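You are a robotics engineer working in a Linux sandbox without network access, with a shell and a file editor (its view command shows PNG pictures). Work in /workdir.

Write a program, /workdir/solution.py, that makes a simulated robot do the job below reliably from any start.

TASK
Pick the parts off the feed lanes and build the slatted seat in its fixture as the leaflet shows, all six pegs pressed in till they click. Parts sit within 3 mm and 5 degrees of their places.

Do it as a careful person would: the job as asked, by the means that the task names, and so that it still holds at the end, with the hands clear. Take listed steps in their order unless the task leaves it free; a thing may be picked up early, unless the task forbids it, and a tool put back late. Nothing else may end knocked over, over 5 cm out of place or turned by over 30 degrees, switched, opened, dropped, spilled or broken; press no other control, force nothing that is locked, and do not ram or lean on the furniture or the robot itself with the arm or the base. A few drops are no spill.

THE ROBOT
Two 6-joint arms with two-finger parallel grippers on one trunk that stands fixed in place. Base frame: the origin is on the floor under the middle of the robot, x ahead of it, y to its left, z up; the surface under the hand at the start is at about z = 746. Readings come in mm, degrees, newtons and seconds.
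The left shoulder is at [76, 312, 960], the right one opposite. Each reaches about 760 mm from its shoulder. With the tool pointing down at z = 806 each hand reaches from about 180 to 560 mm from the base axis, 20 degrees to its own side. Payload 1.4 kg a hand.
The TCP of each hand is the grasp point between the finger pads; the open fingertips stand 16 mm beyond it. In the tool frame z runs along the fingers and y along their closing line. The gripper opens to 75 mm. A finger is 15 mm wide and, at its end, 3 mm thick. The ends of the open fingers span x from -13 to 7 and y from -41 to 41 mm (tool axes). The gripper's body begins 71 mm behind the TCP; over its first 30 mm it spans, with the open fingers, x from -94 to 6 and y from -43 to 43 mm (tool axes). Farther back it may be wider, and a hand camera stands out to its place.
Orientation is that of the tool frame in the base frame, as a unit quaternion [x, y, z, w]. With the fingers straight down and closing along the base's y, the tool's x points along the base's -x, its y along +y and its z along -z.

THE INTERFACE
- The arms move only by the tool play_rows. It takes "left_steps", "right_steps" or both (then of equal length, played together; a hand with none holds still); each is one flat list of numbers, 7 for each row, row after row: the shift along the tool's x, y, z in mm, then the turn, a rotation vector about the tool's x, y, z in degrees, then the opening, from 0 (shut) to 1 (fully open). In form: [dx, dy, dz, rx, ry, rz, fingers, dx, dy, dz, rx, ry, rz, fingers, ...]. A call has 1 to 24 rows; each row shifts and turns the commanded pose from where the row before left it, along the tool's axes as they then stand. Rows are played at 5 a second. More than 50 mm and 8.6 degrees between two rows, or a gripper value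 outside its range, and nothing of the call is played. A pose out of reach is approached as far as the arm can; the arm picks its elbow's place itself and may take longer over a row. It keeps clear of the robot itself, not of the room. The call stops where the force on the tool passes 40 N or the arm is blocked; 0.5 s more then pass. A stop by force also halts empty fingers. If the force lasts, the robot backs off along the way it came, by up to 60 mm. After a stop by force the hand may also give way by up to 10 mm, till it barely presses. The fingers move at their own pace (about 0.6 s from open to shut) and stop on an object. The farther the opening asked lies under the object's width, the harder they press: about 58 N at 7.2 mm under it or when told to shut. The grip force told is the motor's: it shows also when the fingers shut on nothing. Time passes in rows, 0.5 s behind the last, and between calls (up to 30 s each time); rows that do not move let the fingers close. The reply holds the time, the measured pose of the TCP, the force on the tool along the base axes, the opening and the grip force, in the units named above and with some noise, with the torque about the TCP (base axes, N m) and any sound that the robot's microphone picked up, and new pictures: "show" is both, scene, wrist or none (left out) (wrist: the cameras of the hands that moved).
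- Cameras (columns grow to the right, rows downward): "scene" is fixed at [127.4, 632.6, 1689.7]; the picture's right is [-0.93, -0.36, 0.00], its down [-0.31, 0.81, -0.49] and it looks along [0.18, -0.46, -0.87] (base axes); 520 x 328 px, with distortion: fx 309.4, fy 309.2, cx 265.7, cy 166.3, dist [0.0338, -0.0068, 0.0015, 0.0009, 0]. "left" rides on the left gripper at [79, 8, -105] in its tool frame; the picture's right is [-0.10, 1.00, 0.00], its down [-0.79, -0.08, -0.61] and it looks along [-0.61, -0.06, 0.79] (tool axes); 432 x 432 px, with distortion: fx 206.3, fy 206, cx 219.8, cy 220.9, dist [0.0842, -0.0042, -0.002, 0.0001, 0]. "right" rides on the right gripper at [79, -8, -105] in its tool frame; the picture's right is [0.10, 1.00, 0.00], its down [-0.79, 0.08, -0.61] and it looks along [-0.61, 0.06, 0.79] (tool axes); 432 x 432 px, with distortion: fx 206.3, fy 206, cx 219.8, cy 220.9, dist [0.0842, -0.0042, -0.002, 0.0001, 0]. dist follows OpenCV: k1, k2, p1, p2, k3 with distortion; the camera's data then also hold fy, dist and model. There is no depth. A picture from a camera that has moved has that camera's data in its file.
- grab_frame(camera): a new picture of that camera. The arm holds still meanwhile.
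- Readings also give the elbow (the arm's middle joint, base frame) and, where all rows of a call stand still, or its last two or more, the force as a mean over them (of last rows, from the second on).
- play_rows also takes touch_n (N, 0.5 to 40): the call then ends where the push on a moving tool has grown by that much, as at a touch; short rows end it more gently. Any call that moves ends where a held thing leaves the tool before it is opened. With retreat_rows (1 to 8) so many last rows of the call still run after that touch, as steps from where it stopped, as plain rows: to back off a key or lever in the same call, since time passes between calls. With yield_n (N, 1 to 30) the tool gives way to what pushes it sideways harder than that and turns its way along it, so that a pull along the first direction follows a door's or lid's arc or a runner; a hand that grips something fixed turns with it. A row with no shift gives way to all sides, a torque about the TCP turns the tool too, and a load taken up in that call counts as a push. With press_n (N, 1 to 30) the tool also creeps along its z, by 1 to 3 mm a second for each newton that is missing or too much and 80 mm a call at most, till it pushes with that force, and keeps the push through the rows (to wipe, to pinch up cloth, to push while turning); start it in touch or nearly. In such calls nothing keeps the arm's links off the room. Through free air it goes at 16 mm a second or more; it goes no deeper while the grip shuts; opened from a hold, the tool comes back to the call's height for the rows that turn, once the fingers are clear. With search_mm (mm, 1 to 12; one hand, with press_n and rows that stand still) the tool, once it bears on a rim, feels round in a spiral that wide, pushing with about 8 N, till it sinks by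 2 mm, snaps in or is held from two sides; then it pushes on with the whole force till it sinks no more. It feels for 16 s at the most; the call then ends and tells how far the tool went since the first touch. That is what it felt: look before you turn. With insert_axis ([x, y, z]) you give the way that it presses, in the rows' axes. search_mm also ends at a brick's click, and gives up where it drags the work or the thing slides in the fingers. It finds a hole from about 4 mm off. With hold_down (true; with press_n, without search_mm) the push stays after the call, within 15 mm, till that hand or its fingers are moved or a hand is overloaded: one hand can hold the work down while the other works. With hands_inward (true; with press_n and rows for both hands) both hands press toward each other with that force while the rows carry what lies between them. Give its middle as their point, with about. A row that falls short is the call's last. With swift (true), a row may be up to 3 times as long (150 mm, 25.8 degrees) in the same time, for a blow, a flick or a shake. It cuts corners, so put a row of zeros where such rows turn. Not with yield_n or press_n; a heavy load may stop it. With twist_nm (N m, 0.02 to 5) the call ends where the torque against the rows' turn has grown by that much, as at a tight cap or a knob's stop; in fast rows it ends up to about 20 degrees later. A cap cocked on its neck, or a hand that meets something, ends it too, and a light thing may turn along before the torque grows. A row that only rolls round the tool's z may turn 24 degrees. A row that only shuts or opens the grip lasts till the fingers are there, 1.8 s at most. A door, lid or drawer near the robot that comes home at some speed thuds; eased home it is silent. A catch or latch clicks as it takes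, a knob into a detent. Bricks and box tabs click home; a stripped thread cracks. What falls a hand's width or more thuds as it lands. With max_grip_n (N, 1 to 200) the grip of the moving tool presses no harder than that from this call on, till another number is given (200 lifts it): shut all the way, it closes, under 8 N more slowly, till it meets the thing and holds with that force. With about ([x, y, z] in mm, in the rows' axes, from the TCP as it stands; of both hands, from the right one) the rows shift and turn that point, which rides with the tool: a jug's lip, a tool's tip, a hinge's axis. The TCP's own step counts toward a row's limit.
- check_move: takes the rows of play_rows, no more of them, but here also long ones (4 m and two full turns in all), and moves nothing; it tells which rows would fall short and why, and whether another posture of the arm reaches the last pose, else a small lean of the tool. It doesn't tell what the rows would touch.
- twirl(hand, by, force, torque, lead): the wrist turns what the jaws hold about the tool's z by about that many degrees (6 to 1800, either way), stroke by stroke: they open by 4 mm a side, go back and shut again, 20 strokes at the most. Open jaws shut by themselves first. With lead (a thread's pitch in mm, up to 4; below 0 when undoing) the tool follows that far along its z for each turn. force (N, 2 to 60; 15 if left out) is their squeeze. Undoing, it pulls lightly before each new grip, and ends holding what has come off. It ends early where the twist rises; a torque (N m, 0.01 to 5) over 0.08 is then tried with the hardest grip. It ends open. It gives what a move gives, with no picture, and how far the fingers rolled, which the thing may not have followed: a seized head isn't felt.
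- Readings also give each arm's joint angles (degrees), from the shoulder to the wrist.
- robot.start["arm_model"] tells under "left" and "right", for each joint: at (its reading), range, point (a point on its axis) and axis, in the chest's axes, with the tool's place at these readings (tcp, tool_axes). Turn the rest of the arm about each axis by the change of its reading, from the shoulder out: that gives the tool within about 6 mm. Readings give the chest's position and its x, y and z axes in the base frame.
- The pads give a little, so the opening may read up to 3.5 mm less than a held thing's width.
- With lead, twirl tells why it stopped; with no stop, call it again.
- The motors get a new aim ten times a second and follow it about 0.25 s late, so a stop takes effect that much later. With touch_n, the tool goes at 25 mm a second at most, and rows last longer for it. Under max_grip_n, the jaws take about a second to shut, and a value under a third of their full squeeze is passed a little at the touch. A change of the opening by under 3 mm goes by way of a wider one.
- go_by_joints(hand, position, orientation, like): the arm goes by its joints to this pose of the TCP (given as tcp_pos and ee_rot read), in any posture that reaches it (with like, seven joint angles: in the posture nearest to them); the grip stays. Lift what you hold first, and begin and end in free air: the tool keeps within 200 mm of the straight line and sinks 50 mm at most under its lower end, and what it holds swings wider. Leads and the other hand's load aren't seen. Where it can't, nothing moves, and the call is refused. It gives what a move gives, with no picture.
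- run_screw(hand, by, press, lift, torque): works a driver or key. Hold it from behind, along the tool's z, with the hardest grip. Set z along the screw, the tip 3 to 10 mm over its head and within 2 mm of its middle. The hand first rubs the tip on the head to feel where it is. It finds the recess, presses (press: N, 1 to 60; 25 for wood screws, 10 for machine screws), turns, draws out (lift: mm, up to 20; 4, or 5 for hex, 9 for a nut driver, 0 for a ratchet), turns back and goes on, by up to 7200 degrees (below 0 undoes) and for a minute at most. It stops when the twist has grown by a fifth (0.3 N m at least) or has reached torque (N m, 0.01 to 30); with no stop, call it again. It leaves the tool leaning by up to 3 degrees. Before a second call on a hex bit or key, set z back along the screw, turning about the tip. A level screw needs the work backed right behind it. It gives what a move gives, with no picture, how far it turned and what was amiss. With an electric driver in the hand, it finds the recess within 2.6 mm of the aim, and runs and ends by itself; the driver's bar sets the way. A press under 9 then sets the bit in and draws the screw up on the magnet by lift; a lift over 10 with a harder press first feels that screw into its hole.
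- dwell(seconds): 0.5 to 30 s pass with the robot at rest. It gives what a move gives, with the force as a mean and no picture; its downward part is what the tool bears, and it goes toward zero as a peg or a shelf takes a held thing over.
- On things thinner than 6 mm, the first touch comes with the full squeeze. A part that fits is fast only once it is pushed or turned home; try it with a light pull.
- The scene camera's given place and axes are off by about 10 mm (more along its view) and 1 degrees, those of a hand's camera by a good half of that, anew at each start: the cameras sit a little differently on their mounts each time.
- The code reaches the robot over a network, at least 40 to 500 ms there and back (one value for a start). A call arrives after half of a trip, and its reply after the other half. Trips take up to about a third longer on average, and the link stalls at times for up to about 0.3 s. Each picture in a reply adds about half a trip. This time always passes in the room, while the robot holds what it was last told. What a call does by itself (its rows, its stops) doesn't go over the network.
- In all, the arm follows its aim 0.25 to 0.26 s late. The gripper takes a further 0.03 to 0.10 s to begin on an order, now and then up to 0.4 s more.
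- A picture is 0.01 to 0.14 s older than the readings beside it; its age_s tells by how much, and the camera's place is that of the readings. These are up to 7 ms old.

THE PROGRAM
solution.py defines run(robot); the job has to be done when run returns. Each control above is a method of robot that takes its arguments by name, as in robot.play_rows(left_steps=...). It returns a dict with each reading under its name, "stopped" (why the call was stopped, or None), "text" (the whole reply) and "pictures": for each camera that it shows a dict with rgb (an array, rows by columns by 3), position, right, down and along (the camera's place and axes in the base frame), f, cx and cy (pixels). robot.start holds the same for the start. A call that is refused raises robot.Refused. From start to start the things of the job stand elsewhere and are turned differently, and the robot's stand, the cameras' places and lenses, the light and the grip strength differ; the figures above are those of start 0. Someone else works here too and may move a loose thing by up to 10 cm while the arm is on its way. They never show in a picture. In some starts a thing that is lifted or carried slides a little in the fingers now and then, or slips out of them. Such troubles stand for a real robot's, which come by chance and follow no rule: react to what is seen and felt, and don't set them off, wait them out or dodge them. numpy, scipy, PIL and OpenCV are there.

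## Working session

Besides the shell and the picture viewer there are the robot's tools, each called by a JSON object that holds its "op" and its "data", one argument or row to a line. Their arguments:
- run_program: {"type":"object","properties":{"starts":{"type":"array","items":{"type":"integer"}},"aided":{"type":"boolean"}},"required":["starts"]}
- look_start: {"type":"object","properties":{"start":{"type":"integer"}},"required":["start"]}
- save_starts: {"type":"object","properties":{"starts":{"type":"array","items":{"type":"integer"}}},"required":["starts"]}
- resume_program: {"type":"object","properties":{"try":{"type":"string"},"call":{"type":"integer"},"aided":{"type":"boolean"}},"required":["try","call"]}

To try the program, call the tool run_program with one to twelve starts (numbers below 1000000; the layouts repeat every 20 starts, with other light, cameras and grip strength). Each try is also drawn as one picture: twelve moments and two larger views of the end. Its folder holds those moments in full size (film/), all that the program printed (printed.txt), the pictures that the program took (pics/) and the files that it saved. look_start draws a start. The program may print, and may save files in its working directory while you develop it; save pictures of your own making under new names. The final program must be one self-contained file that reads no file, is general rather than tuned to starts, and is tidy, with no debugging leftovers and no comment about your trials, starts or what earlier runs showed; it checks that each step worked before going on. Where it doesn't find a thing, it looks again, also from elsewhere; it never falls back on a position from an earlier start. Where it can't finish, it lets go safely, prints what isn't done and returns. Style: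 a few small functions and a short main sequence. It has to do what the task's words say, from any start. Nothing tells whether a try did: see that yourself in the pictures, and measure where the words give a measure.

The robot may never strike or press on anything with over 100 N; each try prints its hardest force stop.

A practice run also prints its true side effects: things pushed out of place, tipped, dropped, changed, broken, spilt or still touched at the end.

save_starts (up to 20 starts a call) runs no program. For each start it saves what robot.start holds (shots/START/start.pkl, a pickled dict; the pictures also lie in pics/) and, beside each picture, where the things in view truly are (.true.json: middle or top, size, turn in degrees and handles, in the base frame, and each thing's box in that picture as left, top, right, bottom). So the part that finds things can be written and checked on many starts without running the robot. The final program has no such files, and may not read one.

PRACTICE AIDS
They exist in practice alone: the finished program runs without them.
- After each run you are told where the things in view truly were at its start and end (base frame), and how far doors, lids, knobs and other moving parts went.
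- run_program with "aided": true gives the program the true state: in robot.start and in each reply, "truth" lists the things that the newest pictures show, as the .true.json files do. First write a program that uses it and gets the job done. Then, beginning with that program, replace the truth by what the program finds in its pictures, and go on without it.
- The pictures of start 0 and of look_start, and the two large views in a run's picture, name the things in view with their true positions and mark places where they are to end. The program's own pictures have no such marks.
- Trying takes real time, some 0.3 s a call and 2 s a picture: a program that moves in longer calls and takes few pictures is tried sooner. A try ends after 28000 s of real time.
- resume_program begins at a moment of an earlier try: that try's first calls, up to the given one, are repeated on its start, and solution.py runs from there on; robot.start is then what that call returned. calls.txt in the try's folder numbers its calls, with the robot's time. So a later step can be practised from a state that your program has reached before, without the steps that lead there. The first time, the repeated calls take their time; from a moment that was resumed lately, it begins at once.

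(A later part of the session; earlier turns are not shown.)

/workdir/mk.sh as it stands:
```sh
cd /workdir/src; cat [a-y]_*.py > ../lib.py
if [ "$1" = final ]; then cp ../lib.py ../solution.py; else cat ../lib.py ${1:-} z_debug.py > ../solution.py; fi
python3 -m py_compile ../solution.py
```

```bash
cd /workdir && cat src/b_see.py
```

```text
# ---------------------------------------------------------------- seeing

class Thing:
    """A shape with a pose and its covariance. The pose of a held thing is kept in the camera's frame."""

    def __init__(self, kind, shape, at, cov, held=False):
        self.kind, self.shape, self.pose, self.cov, self.held = kind, shape, at, cov, held
        self.support, self.samples = 0.0, 0


class View:
    """A picture, with the pose of its camera in the world and that pose's covariance."""

    def __init__(self, picture, camera, cov):
        self.rgb, self.pose, self.cov = picture["rgb"].astype(np.float32), camera, cov
        self.lens = np.array([[picture["f"], 0, picture["cx"]], [0, picture["fy"], picture["cy"]], [0, 0, 1]])
        self.dist = np.array(picture["dist"], float)
        self.smooth = cv2.GaussianBlur(self.rgb, (0, 0), 0.6)
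        self.clear = np.zeros(self.rgb.shape[:2], np.float32)
        self.clear[4:-4, 4:-4] = 1

    def project(self, points):
        """Pixels of points given in the camera's frame."""
        depth = np.maximum(points[..., 2], 1)
        x, y = points[..., 0] / depth, points[..., 1] / depth
        r2, (k1, k2, p1, p2) = np.minimum(x * x + y * y, 4), self.dist[:4]
        scale = 1 + k1 * r2 + k2 * r2 * r2
        x, y = x * scale + 2 * p1 * x * y + p2 * (r2 + 2 * x * x), y * scale + p1 * (r2 + 2 * y * y) + 2 * p2 * x * y
        return np.stack([x, y], -1) * np.diag(self.lens)[:2] + self.lens[:2, 2]

    def pixels(self, points):
        return self.project(apply(inv(self.pose), points))

    def rays(self, pixels):
        flat = cv2.undistortPoints(np.array(pixels, float).reshape(-1, 1, 2), self.lens, self.dist)[:, 0]
        return np.c_[flat, np.ones(len(flat))] @ self.pose[:3, :3].T

    def on_level(self, pixels, height):
        rays, eye = self.rays(pixels), self.pose[:3, 3]
        return eye + rays * (height - eye[2]) / rays[:, 2:]

    def mask_hand(self, mount, opening):
        outline = lambda points: np.round(self.project(apply(inv(mount), points))).astype(np.int32)
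        for side in (-1, 1):
            edge = np.vstack([FINGER_ROOT[:1], FINGER_OUTSIDE, FINGER_TIP[::-1], FINGER_BACK, FINGER_ROOT[2:]])
            cv2.fillPoly(self.clear, [outline(finger_line(edge, opening, side))], 0)
        root = outline([[7, y, -52] for y in (-70, 0, 70)])
        cv2.fillPoly(self.clear, [np.vstack([root, [[root[2, 0], 999], [root[0, 0], 999]]]).astype(np.int32)], 0)
        self.clear = cv2.erode(self.clear, np.ones((5, 5)))

    def seen_from(self, thing):
        return thing.pose if thing.held else inv(self.pose) @ thing.pose


def sample(image, pixels):
    pixels = pixels.astype(np.float32)
    flat = pixels.reshape(pixels.shape[0], -1, 2)
    out = cv2.remap(image, flat[..., 0], flat[..., 1], cv2.INTER_LINEAR)
    return out.reshape(pixels.shape[:-1] + image.shape[2:])


def project_edges(view, shape, places, pick=slice(None)):
    """For each place of the shape before the camera: its edge samples' pixels, outward normals and weights."""
    turn, shift = places[:, :3, :3], places[:, None, :3, 3]
    points, one, two = shape.points[pick], shape.one[pick], shape.two[pick]
    at = lambda p: p @ turn.transpose(0, 2, 1) + shift
    pixels = view.project(at(points))
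    along = view.project(at(points + 0.5 * shape.along[pick])) - pixels
    length = norm(along, axis=-1, keepdims=True) + 1e-9
    normal = along[..., ::-1] * [1, -1] / length
    outward = view.project(at(points + 0.3 * (one + two))) - pixels
    normal *= np.where((outward * normal).sum(-1, keepdims=True) < 0, -1, 1)
    sight = -shift @ turn - points
    sight /= norm(sight, axis=-1, keepdims=True)
    a, b = (sight * one).sum(-1), (sight * two).sum(-1)
    rounded = (one * two).sum(-1).round(3) % 1 > 0
    contour = np.where(rounded, a * b < 0, (np.minimum(a, b) < 0) & (np.maximum(a, b) > 0.08))
    crease = (np.minimum(a, b) > 0.15) & ~rounded & (not shape.bright)
    weight = np.ones_like(a) if shape.outline else contour + 0.6 * crease
    return pixels, normal, weight * (length[..., 0] > 0.1) * (at(points)[..., 2] > 15) * (sample(view.clear, pixels) > 0.9)


def rate(view, shape, places, blur, most=160):
    """How well the picture's edges agree with the shape at each of these places before the camera."""
    image = cv2.GaussianBlur(np.sqrt(view.rgb + 10), (0, 0), blur)
    gx, gy = (cv2.Sobel(image, -1, *order) * blur for order in ((1, 0), (0, 1)))
    pick = np.random.default_rng(0).permutation(len(shape.points))[:most * 3]
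    scores = []
    for chunk in np.array_split(places, len(places) // 400 + 1):
        pixels, normal, weight = project_edges(view, shape, chunk, pick)
        x, y, nx, ny = sample(gx, pixels), sample(gy, pixels), normal[..., :1], normal[..., 1:]
        across, along = x * nx + y * ny, norm(x * ny - y * nx, axis=-1)
        across = np.maximum(-across.sum(-1), 0) / 3 ** 0.5 if shape.bright else norm(across, axis=-1)
        scores.append(((np.sqrt(across) - np.sqrt(along)) * weight).sum(1) / (weight.sum(1) + 0.08 * len(pick)))
    return np.concatenate(scores)


def find_edges(view, shape, pixels, normal, reach):
    """The offset along each normal to the likeliest edge in the picture, and that edge's strength."""
    steps = np.arange(-int(2.5 * reach + 1.5) - 0.5, int(2.5 * reach + 1.5) + 0.6, 0.5)
    line = pixels[:, None] + normal[:, None] * steps[:, None]
    profile = sum(sample(view.smooth, line + k * normal[:, None, ::-1] * [1, -1]) for k in (-1, 0, 1)) / 3
    slope, steps = profile[:, 2:] - profile[:, :-2], steps[2:-2]
    slope = np.maximum(-slope.mean(2), 0) if shape.bright else norm(slope, axis=2) / 3 ** 0.5
    before, here, after = slope[:, :-2], slope[:, 1:-1], slope[:, 2:]
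    peak = (here >= before) & (here > after) & (here > (12 if shape.bright else 3.5))
    best = (np.arange(len(here)), (peak * np.sqrt(here) * np.exp(-0.5 * (steps / reach) ** 2)).argmax(1))
    fine = 0.25 * (before - after)[best] / np.minimum((before - 2 * here + after)[best], -1e-6)
    return steps[best[1]] + fine, (here * peak)[best]


def match(view, thing, things, reach):
    """Pair the thing's visible edge samples with edges in the picture."""
    place = view.seen_from(thing)
    pixels, normal, weight = (a[0] for a in project_edges(view, thing.shape, place[None]))
    index = np.flatnonzero(weight)
    for other in things:
        if len(index) and len(other.shape.boxes):
            back = inv(view.seen_from(other))
            index = index[~hidden(other.shape.boxes, back[:3, 3], apply(back @ place, thing.shape.points[index]))]
    thing.samples, thing.support = len(index), 0.0
    if len(index) < 6:
        return None
    offset, strength = find_edges(view, thing.shape, pixels[index], normal[index], reach)
    thing.support = np.average((strength > 0) & (abs(offset) < 0.9), weights=weight[index] ** 3)
    found = pixels[index] + normal[index] * offset[:, None]
    return thing.shape.points[index], found, normal[index], weight[index] * np.minimum(strength / 20, 1)


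def linearise(view, place, points, found, normal):
    """The pixel errors of matched samples, and their derivatives by a twist of the thing."""
    error = lambda p: ((view.project(apply(place, p)) - found) * normal).sum(1)
    now = error(points)
    by_shift = np.array([error(points + 0.01 * axis) - now for axis in np.eye(3)]).T / 0.01
    return now, np.c_[by_shift, np.radians(np.cross(points, by_shift))]


def fit(view, things, reaches=(3, 2, 1.5, 1, 1), scenery=()):
    """Move the camera and the things, each within its covariance, until their edges lie on the picture's."""
    items = [view, *things]
    first, prior = [inv(item.pose) for item in items], [inv(item.cov) for item in items]
    for reach in reaches:
        matches = [match(view, thing, [*things, *scenery], reach) for thing in things]
        for _ in range(2):
            info, pull = np.zeros((len(items) * 6,) * 2), np.zeros(len(items) * 6)
            for k, item in enumerate(items):
                own = np.arange(6) + 6 * k
                info[np.ix_(own, own)] += prior[k]
                pull[own] += prior[k] @ twist(first[k] @ item.pose)
                if k and matches[k - 1]:
                    place = view.seen_from(item)
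                    error, slope = linearise(view, place, *matches[k - 1][:3])
                    slope = np.c_[-slope @ adjoint(inv(place)) * (not item.held), slope]
                    weight, both = matches[k - 1][3] / (1 + (2 * error / reach) ** 2), np.r_[0:6, own]
                    info[np.ix_(both, both)] += slope.T @ (slope * weight[:, None])
                    pull[both] += slope.T @ (weight * error)
            for item, step in zip(items, -np.linalg.solve(info, pull).reshape(-1, 6)):
                item.pose = item.pose @ pose(*step)
    cov = inv(info)
    for k, item in enumerate(items):
        item.cov = cov[6 * k:6 * k + 6, 6 * k:6 * k + 6]
```

```bash
cd /workdir && cat src/c_arm.py
```

```text
# ---------------------------------------------------------------- the arms

JOINT_RANGE = np.array([[-148, 173], [-88, 118], [22, 175], [-88, 88], [2, 178], [-118, 118]], float)
LINK_MASSES = ((1, (0, 0, 130), 1.3), (2, (-50, 0, 120), 0.9), (3, (0, 0, 40), 0.4), (4, (0, 0, 20), 0.35),
               (5, (8, 0, 70), 0.7))


def joint_axes(side):
    return np.array([(0, 0, -side), (0, 1, 0), (0, 1, 0), (0, 1, 0), (-side, 0, 0), (0, 0, -side)], float)


def link_frames(side, joints):
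    """The frame behind each joint and last that of the tool, in the robot's base frame."""
    links = ((60, 300 * side, 960), (20, 0, 0), (0, 0, 264), (-60, 0, 245), (0, 0, 73.7), (0, 0, 0))
    frames = [np.eye(4)]
    for link, axis, angle in zip(links, joint_axes(side), joints - [0, 0, 0, 0, 90, 0]):
        frames.append(frames[-1] @ pose(*link, *axis * angle))
    return frames[1:] + [frames[-1] @ pose(44, 0, 166.5)]


def solve_joints(side, tool):
    """The joint angles for a tool pose in the base frame; beyond reach, the elbow's leaves its range."""
    x, z = tool[:3, 0], tool[:3, 2]
    wrist = tool[:3, 3] - 166.5 * z - 44 * x - [60, 300 * side, 960]
    yaw = np.arctan2(wrist[1], wrist[0])
    out, across = np.array([np.cos(yaw), np.sin(yaw), 0]), np.array([-np.sin(yaw), np.cos(yaw), 0])
    pitch = np.arctan2(z @ out, z[2]) % (2 * np.pi)
    r, h = wrist @ out - 20 - 73.7 * np.sin(pitch), wrist[2] - 73.7 * np.cos(pitch)
    bend = np.arccos(np.clip((r * r + h * h - 264 ** 2 - 252.2 ** 2) / (2 * 264 * 252.2), -1, 1))
    shoulder = np.arctan2(r, h) - np.arctan2(252.2 * np.sin(bend), 264 + 252.2 * np.cos(bend))
    elbow, unrolled = bend + np.arctan2(60, 245), np.cos(pitch) * out - [0, 0, np.sin(pitch)]
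    roll = np.arctan2(x @ np.cross(z, unrolled), x @ unrolled)
    lean = np.arcsin(np.clip(z @ across, -1, 1))
    return np.degrees([-side * yaw, shoulder, elbow, pitch - shoulder - elbow, np.pi / 2 + side * lean, -side * roll])


def joint_slack(joints):
    return min((joints - JOINT_RANGE[:, 0]).min(), (JOINT_RANGE[:, 1] - joints).min())


def gravity_torques(side, joints):
    frames = np.array(link_frames(side, joints)[:6])
    axes, moments = np.einsum("jab,jb->ja", frames[:, :3, :3], joint_axes(side)), np.zeros((6, 3))
    for link, centre, mass in LINK_MASSES:
        moments[:link + 1] += (apply(frames[link], centre) - frames[:link + 1, :3, 3]) * mass * 9.81e-3
    return moments[:, 0] * axes[:, 1] - moments[:, 1] * axes[:, 0]


class Calibration:
    """A Kalman filter for where an arm's camera truly is at given joint readings.

    Its state: the base's shift and turn, the joints' offsets, their flex under the arm's weight, the
    camera's shift on its mount, and a rest that only holds near the last posture.
    """
    REST = np.array([1.0, 1.0, 1.0, 0.25, 0.25, 0.25])

    def __init__(self, side, mount):
        self.side, self.mount, self.base, self.joints = side, mount, np.eye(4), np.zeros(6)
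        self.state = np.r_[np.zeros(10), 0, 0.1, 0.1, 1.2, 2, 0, np.zeros(12)]
        self.cov = spread(15, 15, 4, 3, 1, 1, 2, 2, 2, 4, 0.01, 0.2, 0.3, 0.7, 0.7, 0.01,
                          1.5, 1.5, 1.5, 0.5, 0.5, 0.5, *self.REST)

    def camera(self, joints, state=None, torques=None):
        s = self.state if state is None else state
        torques = gravity_torques(self.side, joints) if torques is None else torques
        tool = link_frames(self.side, joints + s[4:10] + s[10:16] * torques)[-1]
        return pose(*s[:3], rz=s[3]) @ self.base @ tool @ self.mount @ pose(*s[16:22] + s[22:])

    def predict(self, joints):
        """The camera's pose and covariance."""
        keep = 0.9 * np.exp(-norm(joints - self.joints) / 30)
        fade = np.r_[np.ones(22), [keep] * 6]
        self.state, self.joints = self.state * fade, joints
        self.cov = self.cov * np.outer(fade, fade) + spread(*np.zeros(22), *self.REST) * (1 - keep ** 2)
        torques = gravity_torques(self.side, joints)
        self.guess = self.camera(joints, None, torques)
        self.slope = np.array([twist(inv(self.guess) @ self.camera(joints, self.state + 0.01 * axis, torques))
                               for axis in np.eye(28)]).T / 0.01
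        return self.guess, self.slope @ self.cov @ self.slope.T

    def update(self, view):
        before = self.slope @ self.cov @ self.slope.T
        gain = self.cov @ self.slope.T @ inv(before)
        self.state = self.state + gain @ twist(inv(self.guess) @ view.pose)
        self.cov = self.cov - gain @ (before - view.cov) @ gain.T


class Arm:
    """One arm. Its moves take true tool poses in the world frame."""

    def __init__(self, robot, name):
        self.robot, self.name, self.side = robot, name, 1 if name == "left" else -1
        self.load, self.fingers, self.heard = None, 1.0, ""
        self.read(robot.start)
        picture = robot.start["pictures"][name]
        camera = pose(*picture["position"], *Rotation.from_matrix(
            np.array([picture["right"], picture["down"], picture["along"]]).T).as_rotvec(degrees=True))
        self.calibration = Calibration(self.side, inv(self.reading) @ camera)

    def read(self, reply):
        turn = Rotation.from_quat(reply[self.name + "_ee_rot"]).as_rotvec(degrees=True)
        self.reading = pose(*reply[self.name + "_tcp_pos"], *turn)
        self.joints = solve_joints(self.side, self.reading)
        self.opening, self.reply = reply[self.name + "_grip_width"], reply
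        self.force = np.array(reply[self.name + "_ft_force"])

    @property
    def mount(self):
        return self.calibration.mount

    def tool(self, joints=None):
        return self.calibration.camera(self.joints if joints is None else joints) @ inv(self.mount)

    def reading_for(self, goal):
        """The pose that the arm reads when its tool truly is at the goal."""
        reading = inv(self.calibration.base) @ goal
        for _ in range(3):
            joints = solve_joints(self.side, reading)
            reading = link_frames(self.side, joints)[-1] @ inv(self.tool(joints)) @ goal
        return reading

    def slack(self, goal):
        return joint_slack(solve_joints(self.side, self.reading_for(goal)))

    def play(self, path, wait=0, **options):
        """Play a path of readings. It starts at the present one, so a push that the arm exerts stays."""
        rows, last = [], self.reading
        for point in path:
            step = twist(inv(last) @ point)
            count = int(max(norm(step[:3]) / 45, norm(step[3:]) / 8)) + 1
            points = [between(last, point, k / count) for k in range(count + 1)]
            rows += [[*twist(inv(a) @ b), self.fingers] for a, b in zip(points, points[1:])]
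            last = point
        rows += [[0, 0, 0, 0, 0, 0, self.fingers]] * wait
        for k in range(0, len(rows), 24):
            steps = {self.name + "_steps": [float(v) for row in rows[k:k + 24] for v in row]}
            self.read(self.robot.play_rows(**steps, **options))
            self.heard += self.reply["text"]
            if self.reply["stopped"]:
                return False
        return True

    def move(self, *goals, speed=30, **options):
        """Go through the goals in straight lines, at that many mm a row."""
        path, last = [], self.reading
        for goal in map(self.reading_for, goals):
            count = int(norm(goal[:3, 3] - last[:3, 3]) / speed) + 1
            path += [between(last, goal, (k + 1) / count) for k in range(count)]
            last = goal
        return self.play(path, **options)

    def swing(self, goal):
        """Go to the goal by the joints, starting and stopping softly."""
        change = solve_joints(self.side, self.reading_for(goal)) - self.joints
        count = int(max(abs(change[:3]).max() / 4, abs(change).max() / 6)) + 2
        shares = (1 - np.cos(np.linspace(0, np.pi, count + 1)[1:])) / 2
        return self.play([link_frames(self.side, self.joints + change * share)[-1] for share in shares])

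    def settle(self, goal, within=0.7, tries=6):
        """Move to the goal, and on against the joints' friction until the readings agree."""
        for _ in range(tries):
            miss = twist(inv(self.tool()) @ goal)
            if norm(miss[:3]) < within and norm(miss[3:]) < 0.4 * within or not self.move(goal):
                break

    def grip(self, opening, **options):
        wait = 2 + int(abs(opening / 75 - self.fingers) * 4)
        self.fingers = min(opening / 75, 1.0)
        self.play([], wait=wait, **options)

    def picture(self):
        return self.robot.grab_frame(camera=self.name)["pictures"][self.name]

    def view(self, picture=None, joints=None):
        view = View(picture or self.picture(), *self.calibration.predict(self.joints if joints is None else joints))
        view.mask_hand(self.mount, self.opening)
        return view
```

```bash
cd /workdir && cat src/d_survey.py src/y_main.py src/z_debug.py; cat vw.py; ls runs
```

```text
# ---------------------------------------------------------------- finding the work

SLOTS = {"pale slat": [pose(x, 0, 9, rz=90) for x in (-116, 0, 116)],
         "brown slat": [pose(x, 0, 9, rz=90) for x in (-58, 58)],
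         "side rail": [pose(0, y, 27) for y in (-90, 90)],
         "cross rail": [pose(x, 0, 31.5, rz=90) for x in (-116, 116)]}
RIGID = spread(*[1e-3] * 6)


class Cell:
    """The arms and all that is known to lie on the table."""

    def __init__(self, robot):
        self.robot, self.arms = robot, [Arm(robot, "right"), Arm(robot, "left")]
        self.fixture = Thing("fixture", FIXTURE, np.eye(4), RIGID)
        self.loose, self.placed = [], []

    def things(self):
        return [self.fixture, *self.placed, *self.loose]

    def look(self, arm, reaches=(3, 2, 1.5, 1, 1), view=None):
        """Take a picture, and correct the arm's calibration and the things' poses by it."""
        view = view or arm.view()
        self.fixture.pose, self.fixture.cov = np.eye(4), RIGID
        fit(view, self.things() + [arm.load] * bool(arm.load), reaches)
        arm.calibration.update(view)
        return view


def calibrate_mount(arm, pictures):
    """Find the camera's place on the hand from the fingers' outline, which is the same in all pictures."""
    view = View({**pictures[0], "rgb": np.mean([p["rgb"] for p in pictures], axis=0)}, np.eye(4), RIGID)
    shape, steps = finger_shape(arm.opening), np.arange(-12, 12.1, 1.5)
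    places = poses(grid(steps, steps, 2 * steps, [0], [0], [0])) @ inv(arm.mount)
    fingers = Thing("fingers", shape, places[rate(view, shape, places, 1.5).argmax()], spread(4, 4, 4, 0.5, 0.5, 0.5), True)
    fit(view, [fingers], (3, 2, 2, 1.5, 1, 1, 1))
    arm.calibration.mount = inv(fingers.pose)
    return fingers.support


def best_fit(view, thing, places, blur, reaches, tries=4):
    """Fit the thing from the best rated of these places before the camera, and return the best fit."""
    results = []
    for index in np.argsort(-rate(view, thing.shape, places, blur))[:tries]:
        trial = Thing(thing.kind, thing.shape, places[index], thing.cov, True)
        fit(view, [trial], reaches)
        results.append(trial)
    return max(results, key=lambda trial: trial.support * trial.samples / (trial.samples + 30))


def find_fixture(arm):
    """Look over the table for the fixture, and put the world frame on it."""
    for x, y, z in ((290, 70, 990), (370, 70, 970), (290, 220, 990), (220, 0, 990)):
        arm.calibration.base = np.eye(4)
        arm.swing(pose(x, y * arm.side, z) @ DOWN)
        view = arm.view()
        places = poses(grid(np.arange(250, 560, 8), np.arange(-200, 200, 8), [750], [0], [0], np.arange(-16, 17, 4)))
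        best = places[rate(view, FIXTURE, inv(view.pose) @ places, 3, 50).argmax()]
        steps = np.arange(-8, 9, 4)
        places = best @ poses(grid(steps, steps, 2 * steps, steps / 2, steps / 2, steps / 2))
        found = best_fit(view, Thing("fixture", FIXTURE, None, spread(20, 20, 20, 4, 4, 4)), inv(view.pose) @ places,
                         2, (5, 4, 3, 2, 1.5, 1, 1))
        if found.support > 0.7 and found.samples > 150:
            seen = twist(view.pose @ found.pose)
            arm.calibration.base = inv(pose(*seen[:2], 750))
            return view, found.pose
    raise Failed("the fixture was not found")


def lane_views(arm):
    """Tool poses from which the camera sees the fixture and then the arm's feed lane, face on."""
    lane = 335 if arm.side > 0 else -290
    return [pose(-30, 60 * arm.side, 170) @ DOWN, pose(-10, 20 * arm.side, 140) @ pose(rz=-75 * arm.side) @ DOWN,
            pose(-40, lane - 120, 190) @ pose(rx=15) @ DOWN, pose(-50, lane, 190) @ pose(rx=15) @ DOWN]


def lane_pose(kind, x, y):
    """Where a part lies in the V-shaped rests of a lane."""
    return pose(x, y, 20 + SHAPES[kind].size[1:].sum() / 8 ** 0.5, rx=45)


def is_dark(view, thing):
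    top = [[x, 0, thing.shape.size[2] / 2] for x in range(-60, 61, 10)]
    pixels = view.project(apply(view.seen_from(thing), top))[None]
    colour = np.median(sample(view.rgb, pixels)[sample(view.clear, pixels) > 0], axis=0)
    return colour[1] < 0.72 * colour[0] and colour[1] < 120


def scan_lane(cell, views, side):
    """Find the parts that lie on the lane at this side of the fixture."""
    places, peaks = grid(range(-12, 13, 6), side * np.arange(170, 540, 2.0)), []
    for kind in ("pale slat", "side rail", "cross rail"):
        trials = np.array([lane_pose(kind, *place) for place in places])
        score = sum(rate(view, SHAPES[kind], inv(view.pose) @ trials, 1.2) for view in views)
        peaks += [(score[k], kind, trials[k]) for k in np.argsort(-score)[:150]]
    for _, kind, at in sorted(peaks, key=lambda peak: -peak[0]):
        if all(abs(at[1, 3] - other.pose[1, 3]) > 45 for other in cell.loose):
            view = max(views, key=lambda v: -abs(v.pose[1, 3] + 110 - at[1, 3]))
            part = Thing(kind, SHAPES[kind], inv(view.pose) @ at, spread(4, 3, 3, 2, 0.5, 0.5), True)
            fit(view, [part])
            if part.support > 0.6:
                kind = "brown slat" if kind == "pale slat" and is_dark(view, part) else kind
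                cell.loose.append(Thing(kind, SHAPES[kind], view.pose @ part.pose, spread(3, 2, 2, 1.5, 0.5, 0.5)))


def survey(cell, arm):
    """Calibrate the arm on the fixture and find the parts on its lane."""
    first, seen = find_fixture(arm)
    shots = [(arm.joints, None)]
    for goal in lane_views(arm):
        arm.swing(goal)
        shots.append((arm.joints, arm.picture()))
    calibrate_mount(arm, [picture for _, picture in shots[1:]])
    first.pose, first.cov = arm.calibration.predict(shots[0][0])
    first.pose, first.cov = inv(seen), spread(1, 1, 1, 0.2, 0.2, 0.2)
    arm.calibration.update(first)
    views = [cell.look(arm, (4, 3, 2, 1.5, 1, 1), arm.view(picture, joints)) for joints, picture in shots[1:]]
    scan_lane(cell, views[-2:], arm.side)
    park(arm)


def park(arm):
    arm.swing(arm.calibration.base @ pose(270, 400 * arm.side, 970) @ DOWN)


def run(robot):
    cell = Cell(robot)
    for arm in cell.arms:
        park(arm)
    for arm in cell.arms:
        survey(cell, arm)
        print(arm.calibration.state, twist(inv(arm.calibration.base)), twist(arm.mount))
    for part in cell.loose:
        print(part.kind, twist(part.pose))


import pickle as _pk, traceback as _tb
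_LOG = []
_N = [0]
np.set_printoptions(suppress=True, linewidth=200, precision=2)
def _draw(view, things, sc=2):
    im = cv2.resize(view.rgb[..., ::-1].astype('u1'), None, fx=sc, fy=sc, interpolation=cv2.INTER_CUBIC)
    for th in things:
        keep = th.support, th.samples
        m = match(view, th, things, 1)
        th.support, th.samples = keep
        if m:
            for p, z, w in zip(view.project(apply(view.seen_from(th), m[0])), m[1], m[3]):
                cv2.circle(im, tuple((((p + .5) * sc - .5) * 16).astype(int)), 14, (0, 200, 0) if w > 0 and norm(p - z) < .9 else (0, 0, 255), -1, cv2.LINE_AA, 4)
    return im
_look = Cell.look
def _look2(self, arm, *a, **k):
    view = _look(self, arm, *a, **k)
    _N[0] += 1
    ths = self.things() + [arm.load] * bool(arm.load)
    print(f"  look{_N[0]} {arm.name} t={arm.reply['t']} c={_C[0]} innov", twist(inv(arm.calibration.guess) @ view.pose).round(1), ' '.join(f"{t.kind[:2]}{'*' if t.held else ''}{t.support:.2f}/{t.samples}" for t in ths if t.samples > 5))
    cv2.imwrite(f'look{_N[0]:03d}.jpg', _draw(view, ths))
    _LOG.append(dict(n=_N[0], arm=arm.name, joints=arm.calibration.joints, opening=arm.opening, pose=view.pose, cov=view.cov, rgb=view.rgb.astype('u1'), mount=arm.mount,
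                     things=[(t.kind, t.pose, t.held, t.support) for t in ths]))
    return view
Cell.look = _look2
_C = [0]
class _Spy:
    def __init__(s, robot): s._r = robot; s.start = robot.start; s.Refused = robot.Refused; s.truth = robot.start.get('truth')
    def __getattr__(s, n):
        def f(**k):
            r = getattr(s._r, n)(**k); _C[0] += 1
            if r.get('truth'): s.truth = r['truth']
            extra = [l for l in r['text'].split('\n') if n != 'grab_frame' and not l.startswith(('t:', 'left_', 'right_', 'chest', 'left joints', 'right joints', 'pictures'))]
            if extra: print(f'  [call {_C[0]} t={r.get("t")}]', ' | '.join(extra))
            return r
        return f
_run = run
def run(robot):
    try:
        _run(_Spy(robot))
    except Exception:
        print(_tb.format_exc())
    _pk.dump(_LOG, open('log.pkl', 'wb'))
import sys,cv2,numpy as np
# usage: vw.py out scale cols files...
out,sc,cols=sys.argv[1],float(sys.argv[2]),int(sys.argv[3])
ims=[]
for f in sys.argv[4:]:
    crop=None
    if ':' in f: f,c=f.split(':'); crop=[int(x) for x in c.split(',')]
    im=cv2.imread(f)
    if crop: im=im[crop[1]:crop[3],crop[0]:crop[2]]
    ims.append(cv2.resize(im,None,fx=sc,fy=sc,interpolation=cv2.INTER_CUBIC if sc>1 else cv2.INTER_AREA))
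h=max(i.shape[0] for i in ims);w=max(i.shape[1] for i in ims)
rows=(len(ims)+cols-1)//cols
c=np.zeros((rows*h,cols*w,3),np.uint8)
for k,i in enumerate(ims): c[k//cols*h:k//cols*h+i.shape[0],k%cols*w:k%cols*w+i.shape[1]]=i
cv2.imwrite(out,c)
002_start1
003_start0
004_start0
005_start1
```

```bash
cd /workdir && sh mk.sh
```

```text
(no output)
```

{"op": "run_program", "data": {
  "starts": [0,1,8],
  "aided": true
}}

```text
start 0: the program ran to its end; ended at 53 s after 24 calls; force stops 0; side effects: none; picture: runs/006_start0/film.png
truly, at the start (base frame, mm): pale seat slat middle [330.0, 528.0, 791.0], turned 0.0 degrees; brown seat slat middle [330.0, 393.0, 791.0], turned 0.0 degrees; pale seat slat middle [330.0, -209.0, 791.0], turned 0.0 degrees; brown seat slat middle [330.0, -344.0, 791.0], turned 0.0 degrees; pale seat slat middle [330.0, 258.0, 791.0], turned 0.0 degrees; square side rail middle [330.0, 317.0, 789.0], turned 0.0 degrees; square side rail middle [330.0, -150.0, 789.0], turned 0.0 degrees; flat cross rail middle [330.0, 457.0, 788.0], turned 0.0 degrees; flat cross rail middle [330.0, -280.0, 788.0], turned 0.0 degrees; brown peg middle [501.0, 176.0, 762.0], turned 150.0 degrees; brown peg middle [569.0, 284.0, 762.0], turned 46.0 degrees; brown peg middle [542.0, 375.0, 762.0], turned 168.0 degrees; brown peg middle [595.0, -173.0, 762.0], turned -25.0 degrees; brown peg middle [542.0, -138.0, 762.0], turned 94.0 degrees; brown peg middle [555.0, -179.0, 762.0], turned -107.0 degrees; leaflet middle [724.0, 50.0, 873.0], turned -90.0 degrees
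truly, at the end (base frame, mm): pale seat slat middle [330.0, 528.0, 791.0], turned 0.0 degrees; brown seat slat middle [330.0, 393.0, 791.0], turned 0.0 degrees; pale seat slat middle [330.0, -209.0, 791.0], turned 0.0 degrees; brown seat slat middle [330.0, -344.0, 791.0], turned 0.0 degrees; pale seat slat middle [330.0, 258.0, 791.0], turned 0.0 degrees; square side rail middle [330.0, 317.0, 789.0], turned 0.0 degrees; square side rail middle [330.0, -150.0, 789.0], turned 0.0 degrees; flat cross rail middle [330.0, 457.0, 788.0], turned 0.0 degrees; flat cross rail middle [330.0, -280.0, 788.0], turned 0.0 degrees; brown peg middle [569.0, 284.0, 762.0], turned 46.0 degrees; brown peg middle [542.0, 375.0, 762.0], turned 168.0 degrees; brown peg middle [595.0, -173.0, 762.0], turned -25.0 degrees; brown peg middle [542.0, -138.0, 762.0], turned 94.0 degrees; brown peg middle [555.0, -179.0, 762.0], turned -107.0 degrees
  look1 right t=26.1 c=12 innov [-0.6  1.2  0.5  0.2 -0.2 -0.2] fi0.85/420
  look2 right t=26.1 c=12 innov [ 0.8 -0.   0.1  0.4 -0.2 -0.1] fi0.85/281
  look3 right t=26.1 c=12 innov [-10.7   2.4  -5.6  -1.1   0.5   0.2] fi0.44/312
  look4 right t=26.1 c=12 innov [ 2.4 -0.4  4.9  0.8  0.4  0.4] fi0.52/440
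[-13.77  -7.61  -0.83  -1.35   0.22   1.66  -2.72   0.17   0.34  -2.62  -0.     0.01  -0.02   2.03   1.22   0.    -0.34  -0.1    0.01  -0.05   0.03   0.08   1.17   0.05   1.34   0.12   0.35   0.18] [322.68  48.43 750.     0.     0.     0.  ] [  77.55  -12.74 -102.89  -30.56  -27.6    81.39]
  look5 left t=50.4 c=23 innov [ 0.5 -2.1 -3.  -0.2 -0.3  0.2] fi0.87/433 si1.00/48 pa0.82/88 cr0.29/12
  look6 left t=50.4 c=23 innov [-0.  -1.7 -1.3 -0.   0.4 -0.1] fi0.92/347 si0.11/35
  look7 left t=50.4 c=23 innov [ 0.8  1.7  0.4 -0.3 -0.3  0.1] fi0.88/220
  look8 left t=50.4 c=23 innov [ 0.8  0.6  0.6 -0.7 -0.1  0.4] fi0.27/166
[-14.63  13.4    2.06   0.08   0.03  -0.86  -0.24  -1.75  -0.23  -4.21  -0.     0.16   0.01   0.9    2.2   -0.    -0.45  -0.79  -1.1   -0.21   0.01   0.21   0.19  -0.01  -0.05  -0.37  -0.19   0.35] [322.44  64.63 750.     0.     0.     0.  ] [  80.95    8.05 -105.9   -28.69  -31.39   92.17]
side rail [   0.76 -202.43   38.74   43.42    0.18    0.21]
pale slat [   0.73 -261.19   39.28   45.38   -0.04    0.18]
cross rail [  -5.3  -347.09   41.15   44.95   -0.73   -0.11]
pale slat [  -3.63 -409.44   42.82   46.81   -0.58   -0.07]
pale slat [  1.49 481.17  43.09  44.08  -0.27  -0.14]
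pale slat [ -0.46 209.11  40.29  46.63  -0.17   0.13]
side rail [ -0.47 267.77  39.8   45.37   0.07   0.05]
cross rail [  1.7  409.48  38.32  46.48  -0.47  -0.16]
brown slat [ -0.51 345.06  39.59  45.73  -0.19   0.03]
pale slat [  4.14 535.82  40.77  44.43   0.01  -0.13]

start 1: the program ran to its end; ended at 54 s after 24 calls; force stops 0; side effects: none; picture: runs/006_start1/film.png
truly, at the start (base frame, mm): pale seat slat middle [380.0, 528.0, 791.0], turned 0.0 degrees; brown seat slat middle [380.0, 393.0, 791.0], turned 0.0 degrees; pale seat slat middle [380.0, -209.0, 791.0], turned 0.0 degrees; brown seat slat middle [380.0, -344.0, 791.0], turned 0.0 degrees; pale seat slat middle [380.0, 258.0, 791.0], turned 0.0 degrees; square side rail middle [380.0, 317.0, 789.0], turned 0.0 degrees; square side rail middle [380.0, -150.0, 789.0], turned 0.0 degrees; flat cross rail middle [380.0, 457.0, 788.0], turned 0.0 degrees; flat cross rail middle [380.0, -280.0, 788.0], turned 0.0 degrees; brown peg middle [624.0, 262.0, 762.0], turned 38.0 degrees; brown peg middle [592.0, -143.0, 762.0], turned 34.0 degrees; brown peg middle [648.0, 6.0, 762.0], turned -39.0 degrees; brown peg middle [581.0, 251.0, 762.0], turned 68.0 degrees; brown peg middle [547.0, -12.0, 762.0], turned 31.0 degrees; brown peg middle [547.0, 68.0, 762.0], turned -145.0 degrees
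truly, at the end (base frame, mm): pale seat slat middle [380.0, 528.0, 791.0], turned 0.0 degrees; brown seat slat middle [380.0, 393.0, 791.0], turned 0.0 degrees; pale seat slat middle [380.0, -209.0, 791.0], turned 0.0 degrees; brown seat slat middle [380.0, -344.0, 791.0], turned 0.0 degrees; pale seat slat middle [380.0, 258.0, 791.0], turned 0.0 degrees; square side rail middle [380.0, 317.0, 789.0], turned 0.0 degrees; square side rail middle [380.0, -150.0, 789.0], turned 0.0 degrees; flat cross rail middle [380.0, 457.0, 788.0], turned 0.0 degrees; flat cross rail middle [380.0, -280.0, 788.0], turned 0.0 degrees; brown peg middle [624.0, 262.0, 762.0], turned 38.0 degrees; brown peg middle [592.0, -143.0, 762.0], turned 34.0 degrees; brown peg middle [648.0, 6.0, 762.0], turned -39.0 degrees; brown peg middle [581.0, 251.0, 762.0], turned 68.0 degrees; brown peg middle [547.0, -12.0, 762.0], turned 31.0 degrees; brown peg middle [547.0, 68.0, 762.0], turned -145.0 degrees
  look1 right t=26.0 c=12 innov [-2.6  3.1  0.  -0.   0.  -0.1] fi0.92/407
  look2 right t=26.0 c=12 innov [-1.7 -1.8  0.3 -0.2 -0.   0.1] fi0.78/263
  look3 right t=26.0 c=12 innov [ 0.4 -0.9 -0.5 -0.4  0.5  0.2] fi0.50/333
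  look4 right t=26.0 c=12 innov [2.2 1.2 1.9 0.4 0.2 0.4] fi0.77/462
[13.88  6.63 -0.07 -0.73 -0.13  0.2  -0.65  2.33 -0.41 -4.53 -0.    0.02  0.08  1.47  1.47 -0.    0.1  -1.    0.03 -0.23 -0.05 -0.15  1.47  0.37  0.75  0.13  0.19  0.31] [381.97  57.75 750.     0.     0.     0.  ] [ 76.9  -11.14 -99.81 -30.89 -28.    80.8 ]
  look5 left t=50.5 c=23 innov [-0.8  1.8 -1.2 -0.1 -0.3 -0. ] fi0.91/440 cr0.71/51 pa0.97/40
  look6 left t=50.5 c=23 innov [ 0.8 -2.4  0.3 -0.   0.  -0.3] fi0.91/339
  look7 left t=50.5 c=23 innov [-0.8  1.2  1.1 -0.4 -0.4 -0. ] fi0.98/189
  look8 left t=50.5 c=23 innov [-0.4  1.3 -0.1 -0.3 -0.3 -0.1] fi0.71/209
[ 2.1  -9.58  1.01  0.08  0.16 -0.63  0.2   0.48  0.74  2.27 -0.    0.05  0.09  1.21  2.39 -0.   -0.2  -0.85 -1.06 -0.28  0.03  0.03 -0.22  0.44 -0.42 -0.22 -0.29 -0.08] [376.81  40.39 750.     0.     0.     0.  ] [  85.22   10.09 -114.98  -28.46  -31.42   91.7 ]
cross rail [  -5.05 -197.95   37.1    39.77   -0.18    0.18]
pale slat [   0.01 -259.56   39.68   45.34   -0.2    -0.03]
cross rail [  -0.58 -336.79   36.63   45.38   -0.32    0.  ]
pale slat [  -1.2  -400.56   39.87   46.78   -0.48   -0.03]
pale slat [ -0.   479.09  41.19  44.49   0.01   0.08]
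pale slat [ -0.16 208.82  39.62  47.1   -0.24   0.15]
brown slat [ -0.31 344.59  39.05  46.02  -0.19   0.06]
cross rail [  0.68 407.52  36.69  45.83  -0.32   0.09]
side rail [ -0.08 267.25  39.03  45.43  -0.05   0.11]
pale slat [ 11.13 535.02  40.27  44.58  -0.02   0.04]

start 8: the program ran to its end; ended at 67 s after 26 calls; force stops 0; side effects: none; picture: runs/006_start8/film.png
truly, at the start (base frame, mm): pale seat slat middle [330.0, 528.0, 791.0], turned 0.0 degrees; brown seat slat middle [330.0, 393.0, 791.0], turned 0.0 degrees; pale seat slat middle [330.0, -209.0, 791.0], turned 0.0 degrees; brown seat slat middle [330.0, -344.0, 791.0], turned 0.0 degrees; pale seat slat middle [330.0, 258.0, 791.0], turned 0.0 degrees; square side rail middle [330.0, 317.0, 789.0], turned 0.0 degrees; square side rail middle [330.0, -150.0, 789.0], turned 0.0 degrees; flat cross rail middle [330.0, 457.0, 788.0], turned 0.0 degrees; flat cross rail middle [330.0, -280.0, 788.0], turned 0.0 degrees; brown peg middle [523.0, 299.0, 762.0], turned -43.0 degrees; brown peg middle [545.0, -191.0, 762.0], turned -100.0 degrees; brown peg middle [579.0, -28.0, 762.0], turned -106.0 degrees; brown peg middle [481.0, 102.0, 756.0], turned 89.0 degrees; brown peg middle [581.0, -133.0, 762.0], turned 118.0 degrees; brown peg middle [536.0, -120.0, 762.0], turned 3.0 degrees
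truly, at the end (base frame, mm): pale seat slat middle [330.0, 528.0, 791.0], turned 0.0 degrees; brown seat slat middle [330.0, 393.0, 791.0], turned 0.0 degrees; pale seat slat middle [330.0, -209.0, 791.0], turned 0.0 degrees; brown seat slat middle [330.0, -344.0, 791.0], turned 0.0 degrees; pale seat slat middle [330.0, 258.0, 791.0], turned 0.0 degrees; square side rail middle [330.0, 317.0, 789.0], turned 0.0 degrees; square side rail middle [330.0, -150.0, 789.0], turned 0.0 degrees; flat cross rail middle [330.0, 457.0, 788.0], turned 0.0 degrees; flat cross rail middle [330.0, -280.0, 788.0], turned 0.0 degrees; brown peg middle [523.0, 299.0, 762.0], turned -43.0 degrees; brown peg middle [545.0, -191.0, 762.0], turned -100.0 degrees; brown peg middle [579.0, -28.0, 762.0], turned -106.0 degrees; brown peg middle [481.0, 102.0, 756.0], turned 89.0 degrees; brown peg middle [581.0, -133.0, 762.0], turned 118.0 degrees; brown peg middle [536.0, -120.0, 762.0], turned 3.0 degrees
  look1 right t=36.1 c=14 innov [-1.6  0.7  0.4  0.1 -0.2  0.2] fi0.76/414
  look2 right t=36.1 c=14 innov [ 0.8 -0.8  0.6  0.2 -0.3 -0.1] fi0.68/277
  look3 right t=36.1 c=14 innov [ 1.9 -0.7 -0.6 -0.5  0.3  0. ] fi0.57/309
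  look4 right t=36.1 c=14 innov [-1.2  0.9 -0.3 -0.   0.1  0.3] fi0.60/431
[-15.94 -16.59  -1.67  -0.33   0.03  -0.73  -0.66  -1.93  -0.88  -2.18   0.     0.05   0.05   1.2    1.68   0.    -0.03  -0.3   -0.02  -0.15   0.11   0.06  -0.43   0.18  -0.18  -0.08   0.09   0.19] [322.8   35.59 750.     0.     0.     0.  ] [  76.69   -9.05 -101.38  -30.37  -27.61   80.6 ]
  look5 left t=62.9 c=25 innov [-0.9  0.3 -1.   0.  -0.1  0.1] fi0.83/431 si0.99/82 pa0.81/48
  look6 left t=62.9 c=25 innov [ 0.9 -1.3 -1.2 -0.1  0.1 -0.2] fi0.92/343 si0.17/18
  look7 left t=62.9 c=25 innov [-0.3  0.8  2.2 -0.4 -0.2 -0.1] fi0.94/199
  look8 left t=62.9 c=25 innov [ 1.7 -0.2 -1.5 -0.6 -0.1  0.3] fi0.52/206
[  4.23 -16.31   1.24   0.16   0.29  -0.58  -0.21   0.81   1.72   0.72   0.     0.12   0.04   1.32   2.11  -0.    -0.47  -0.71  -0.9   -0.16   0.1    0.21   0.33  -0.13  -0.34  -0.37  -0.2    0.25] [330.59  35.61 750.     0.     0.     0.  ] [  88.32   11.56 -113.56  -28.66  -31.09   92.01]
side rail [  -1.05 -199.75   40.04   44.13   -0.01   -0.08]
pale slat [  -0.08 -259.5    39.5    45.11   -0.33   -0.12]
cross rail [  -0.56 -329.77   36.76   45.78   -0.22   -0.08]
pale slat [  -0.56 -393.25   38.68   46.89   -0.35   -0.08]
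pale slat [ -0.18 208.89  39.26  46.5   -0.17   0.1 ]
side rail [  0.01 267.36  38.23  45.32  -0.02   0.07]
pale slat [  0.98 481.5   43.15  45.34  -0.    -0.15]
cross rail [  1.06 409.57  38.98  46.19  -0.42  -0.23]
pale slat [ -0.23 344.18  38.81  46.02  -0.16  -0.02]
cross rail [  6.41 536.24  36.88  45.1    0.02  -0.12]
```

```bash
cd /workdir && ls runs/006_start0 && python3 vw.py v/a.png 0.75 2 runs/006_start0/look00{1,2,3,4}.jpg && python3 vw.py v/b.png 0.75 2 runs/006_start0/look00{5,6,7,8}.jpg
```

```text
calls.txt
film
film.png
log.pkl
look001.jpg
look002.jpg
look003.jpg
look004.jpg
look005.jpg
look006.jpg
look007.jpg
look008.jpg
pics
printed.txt
solution.py
```

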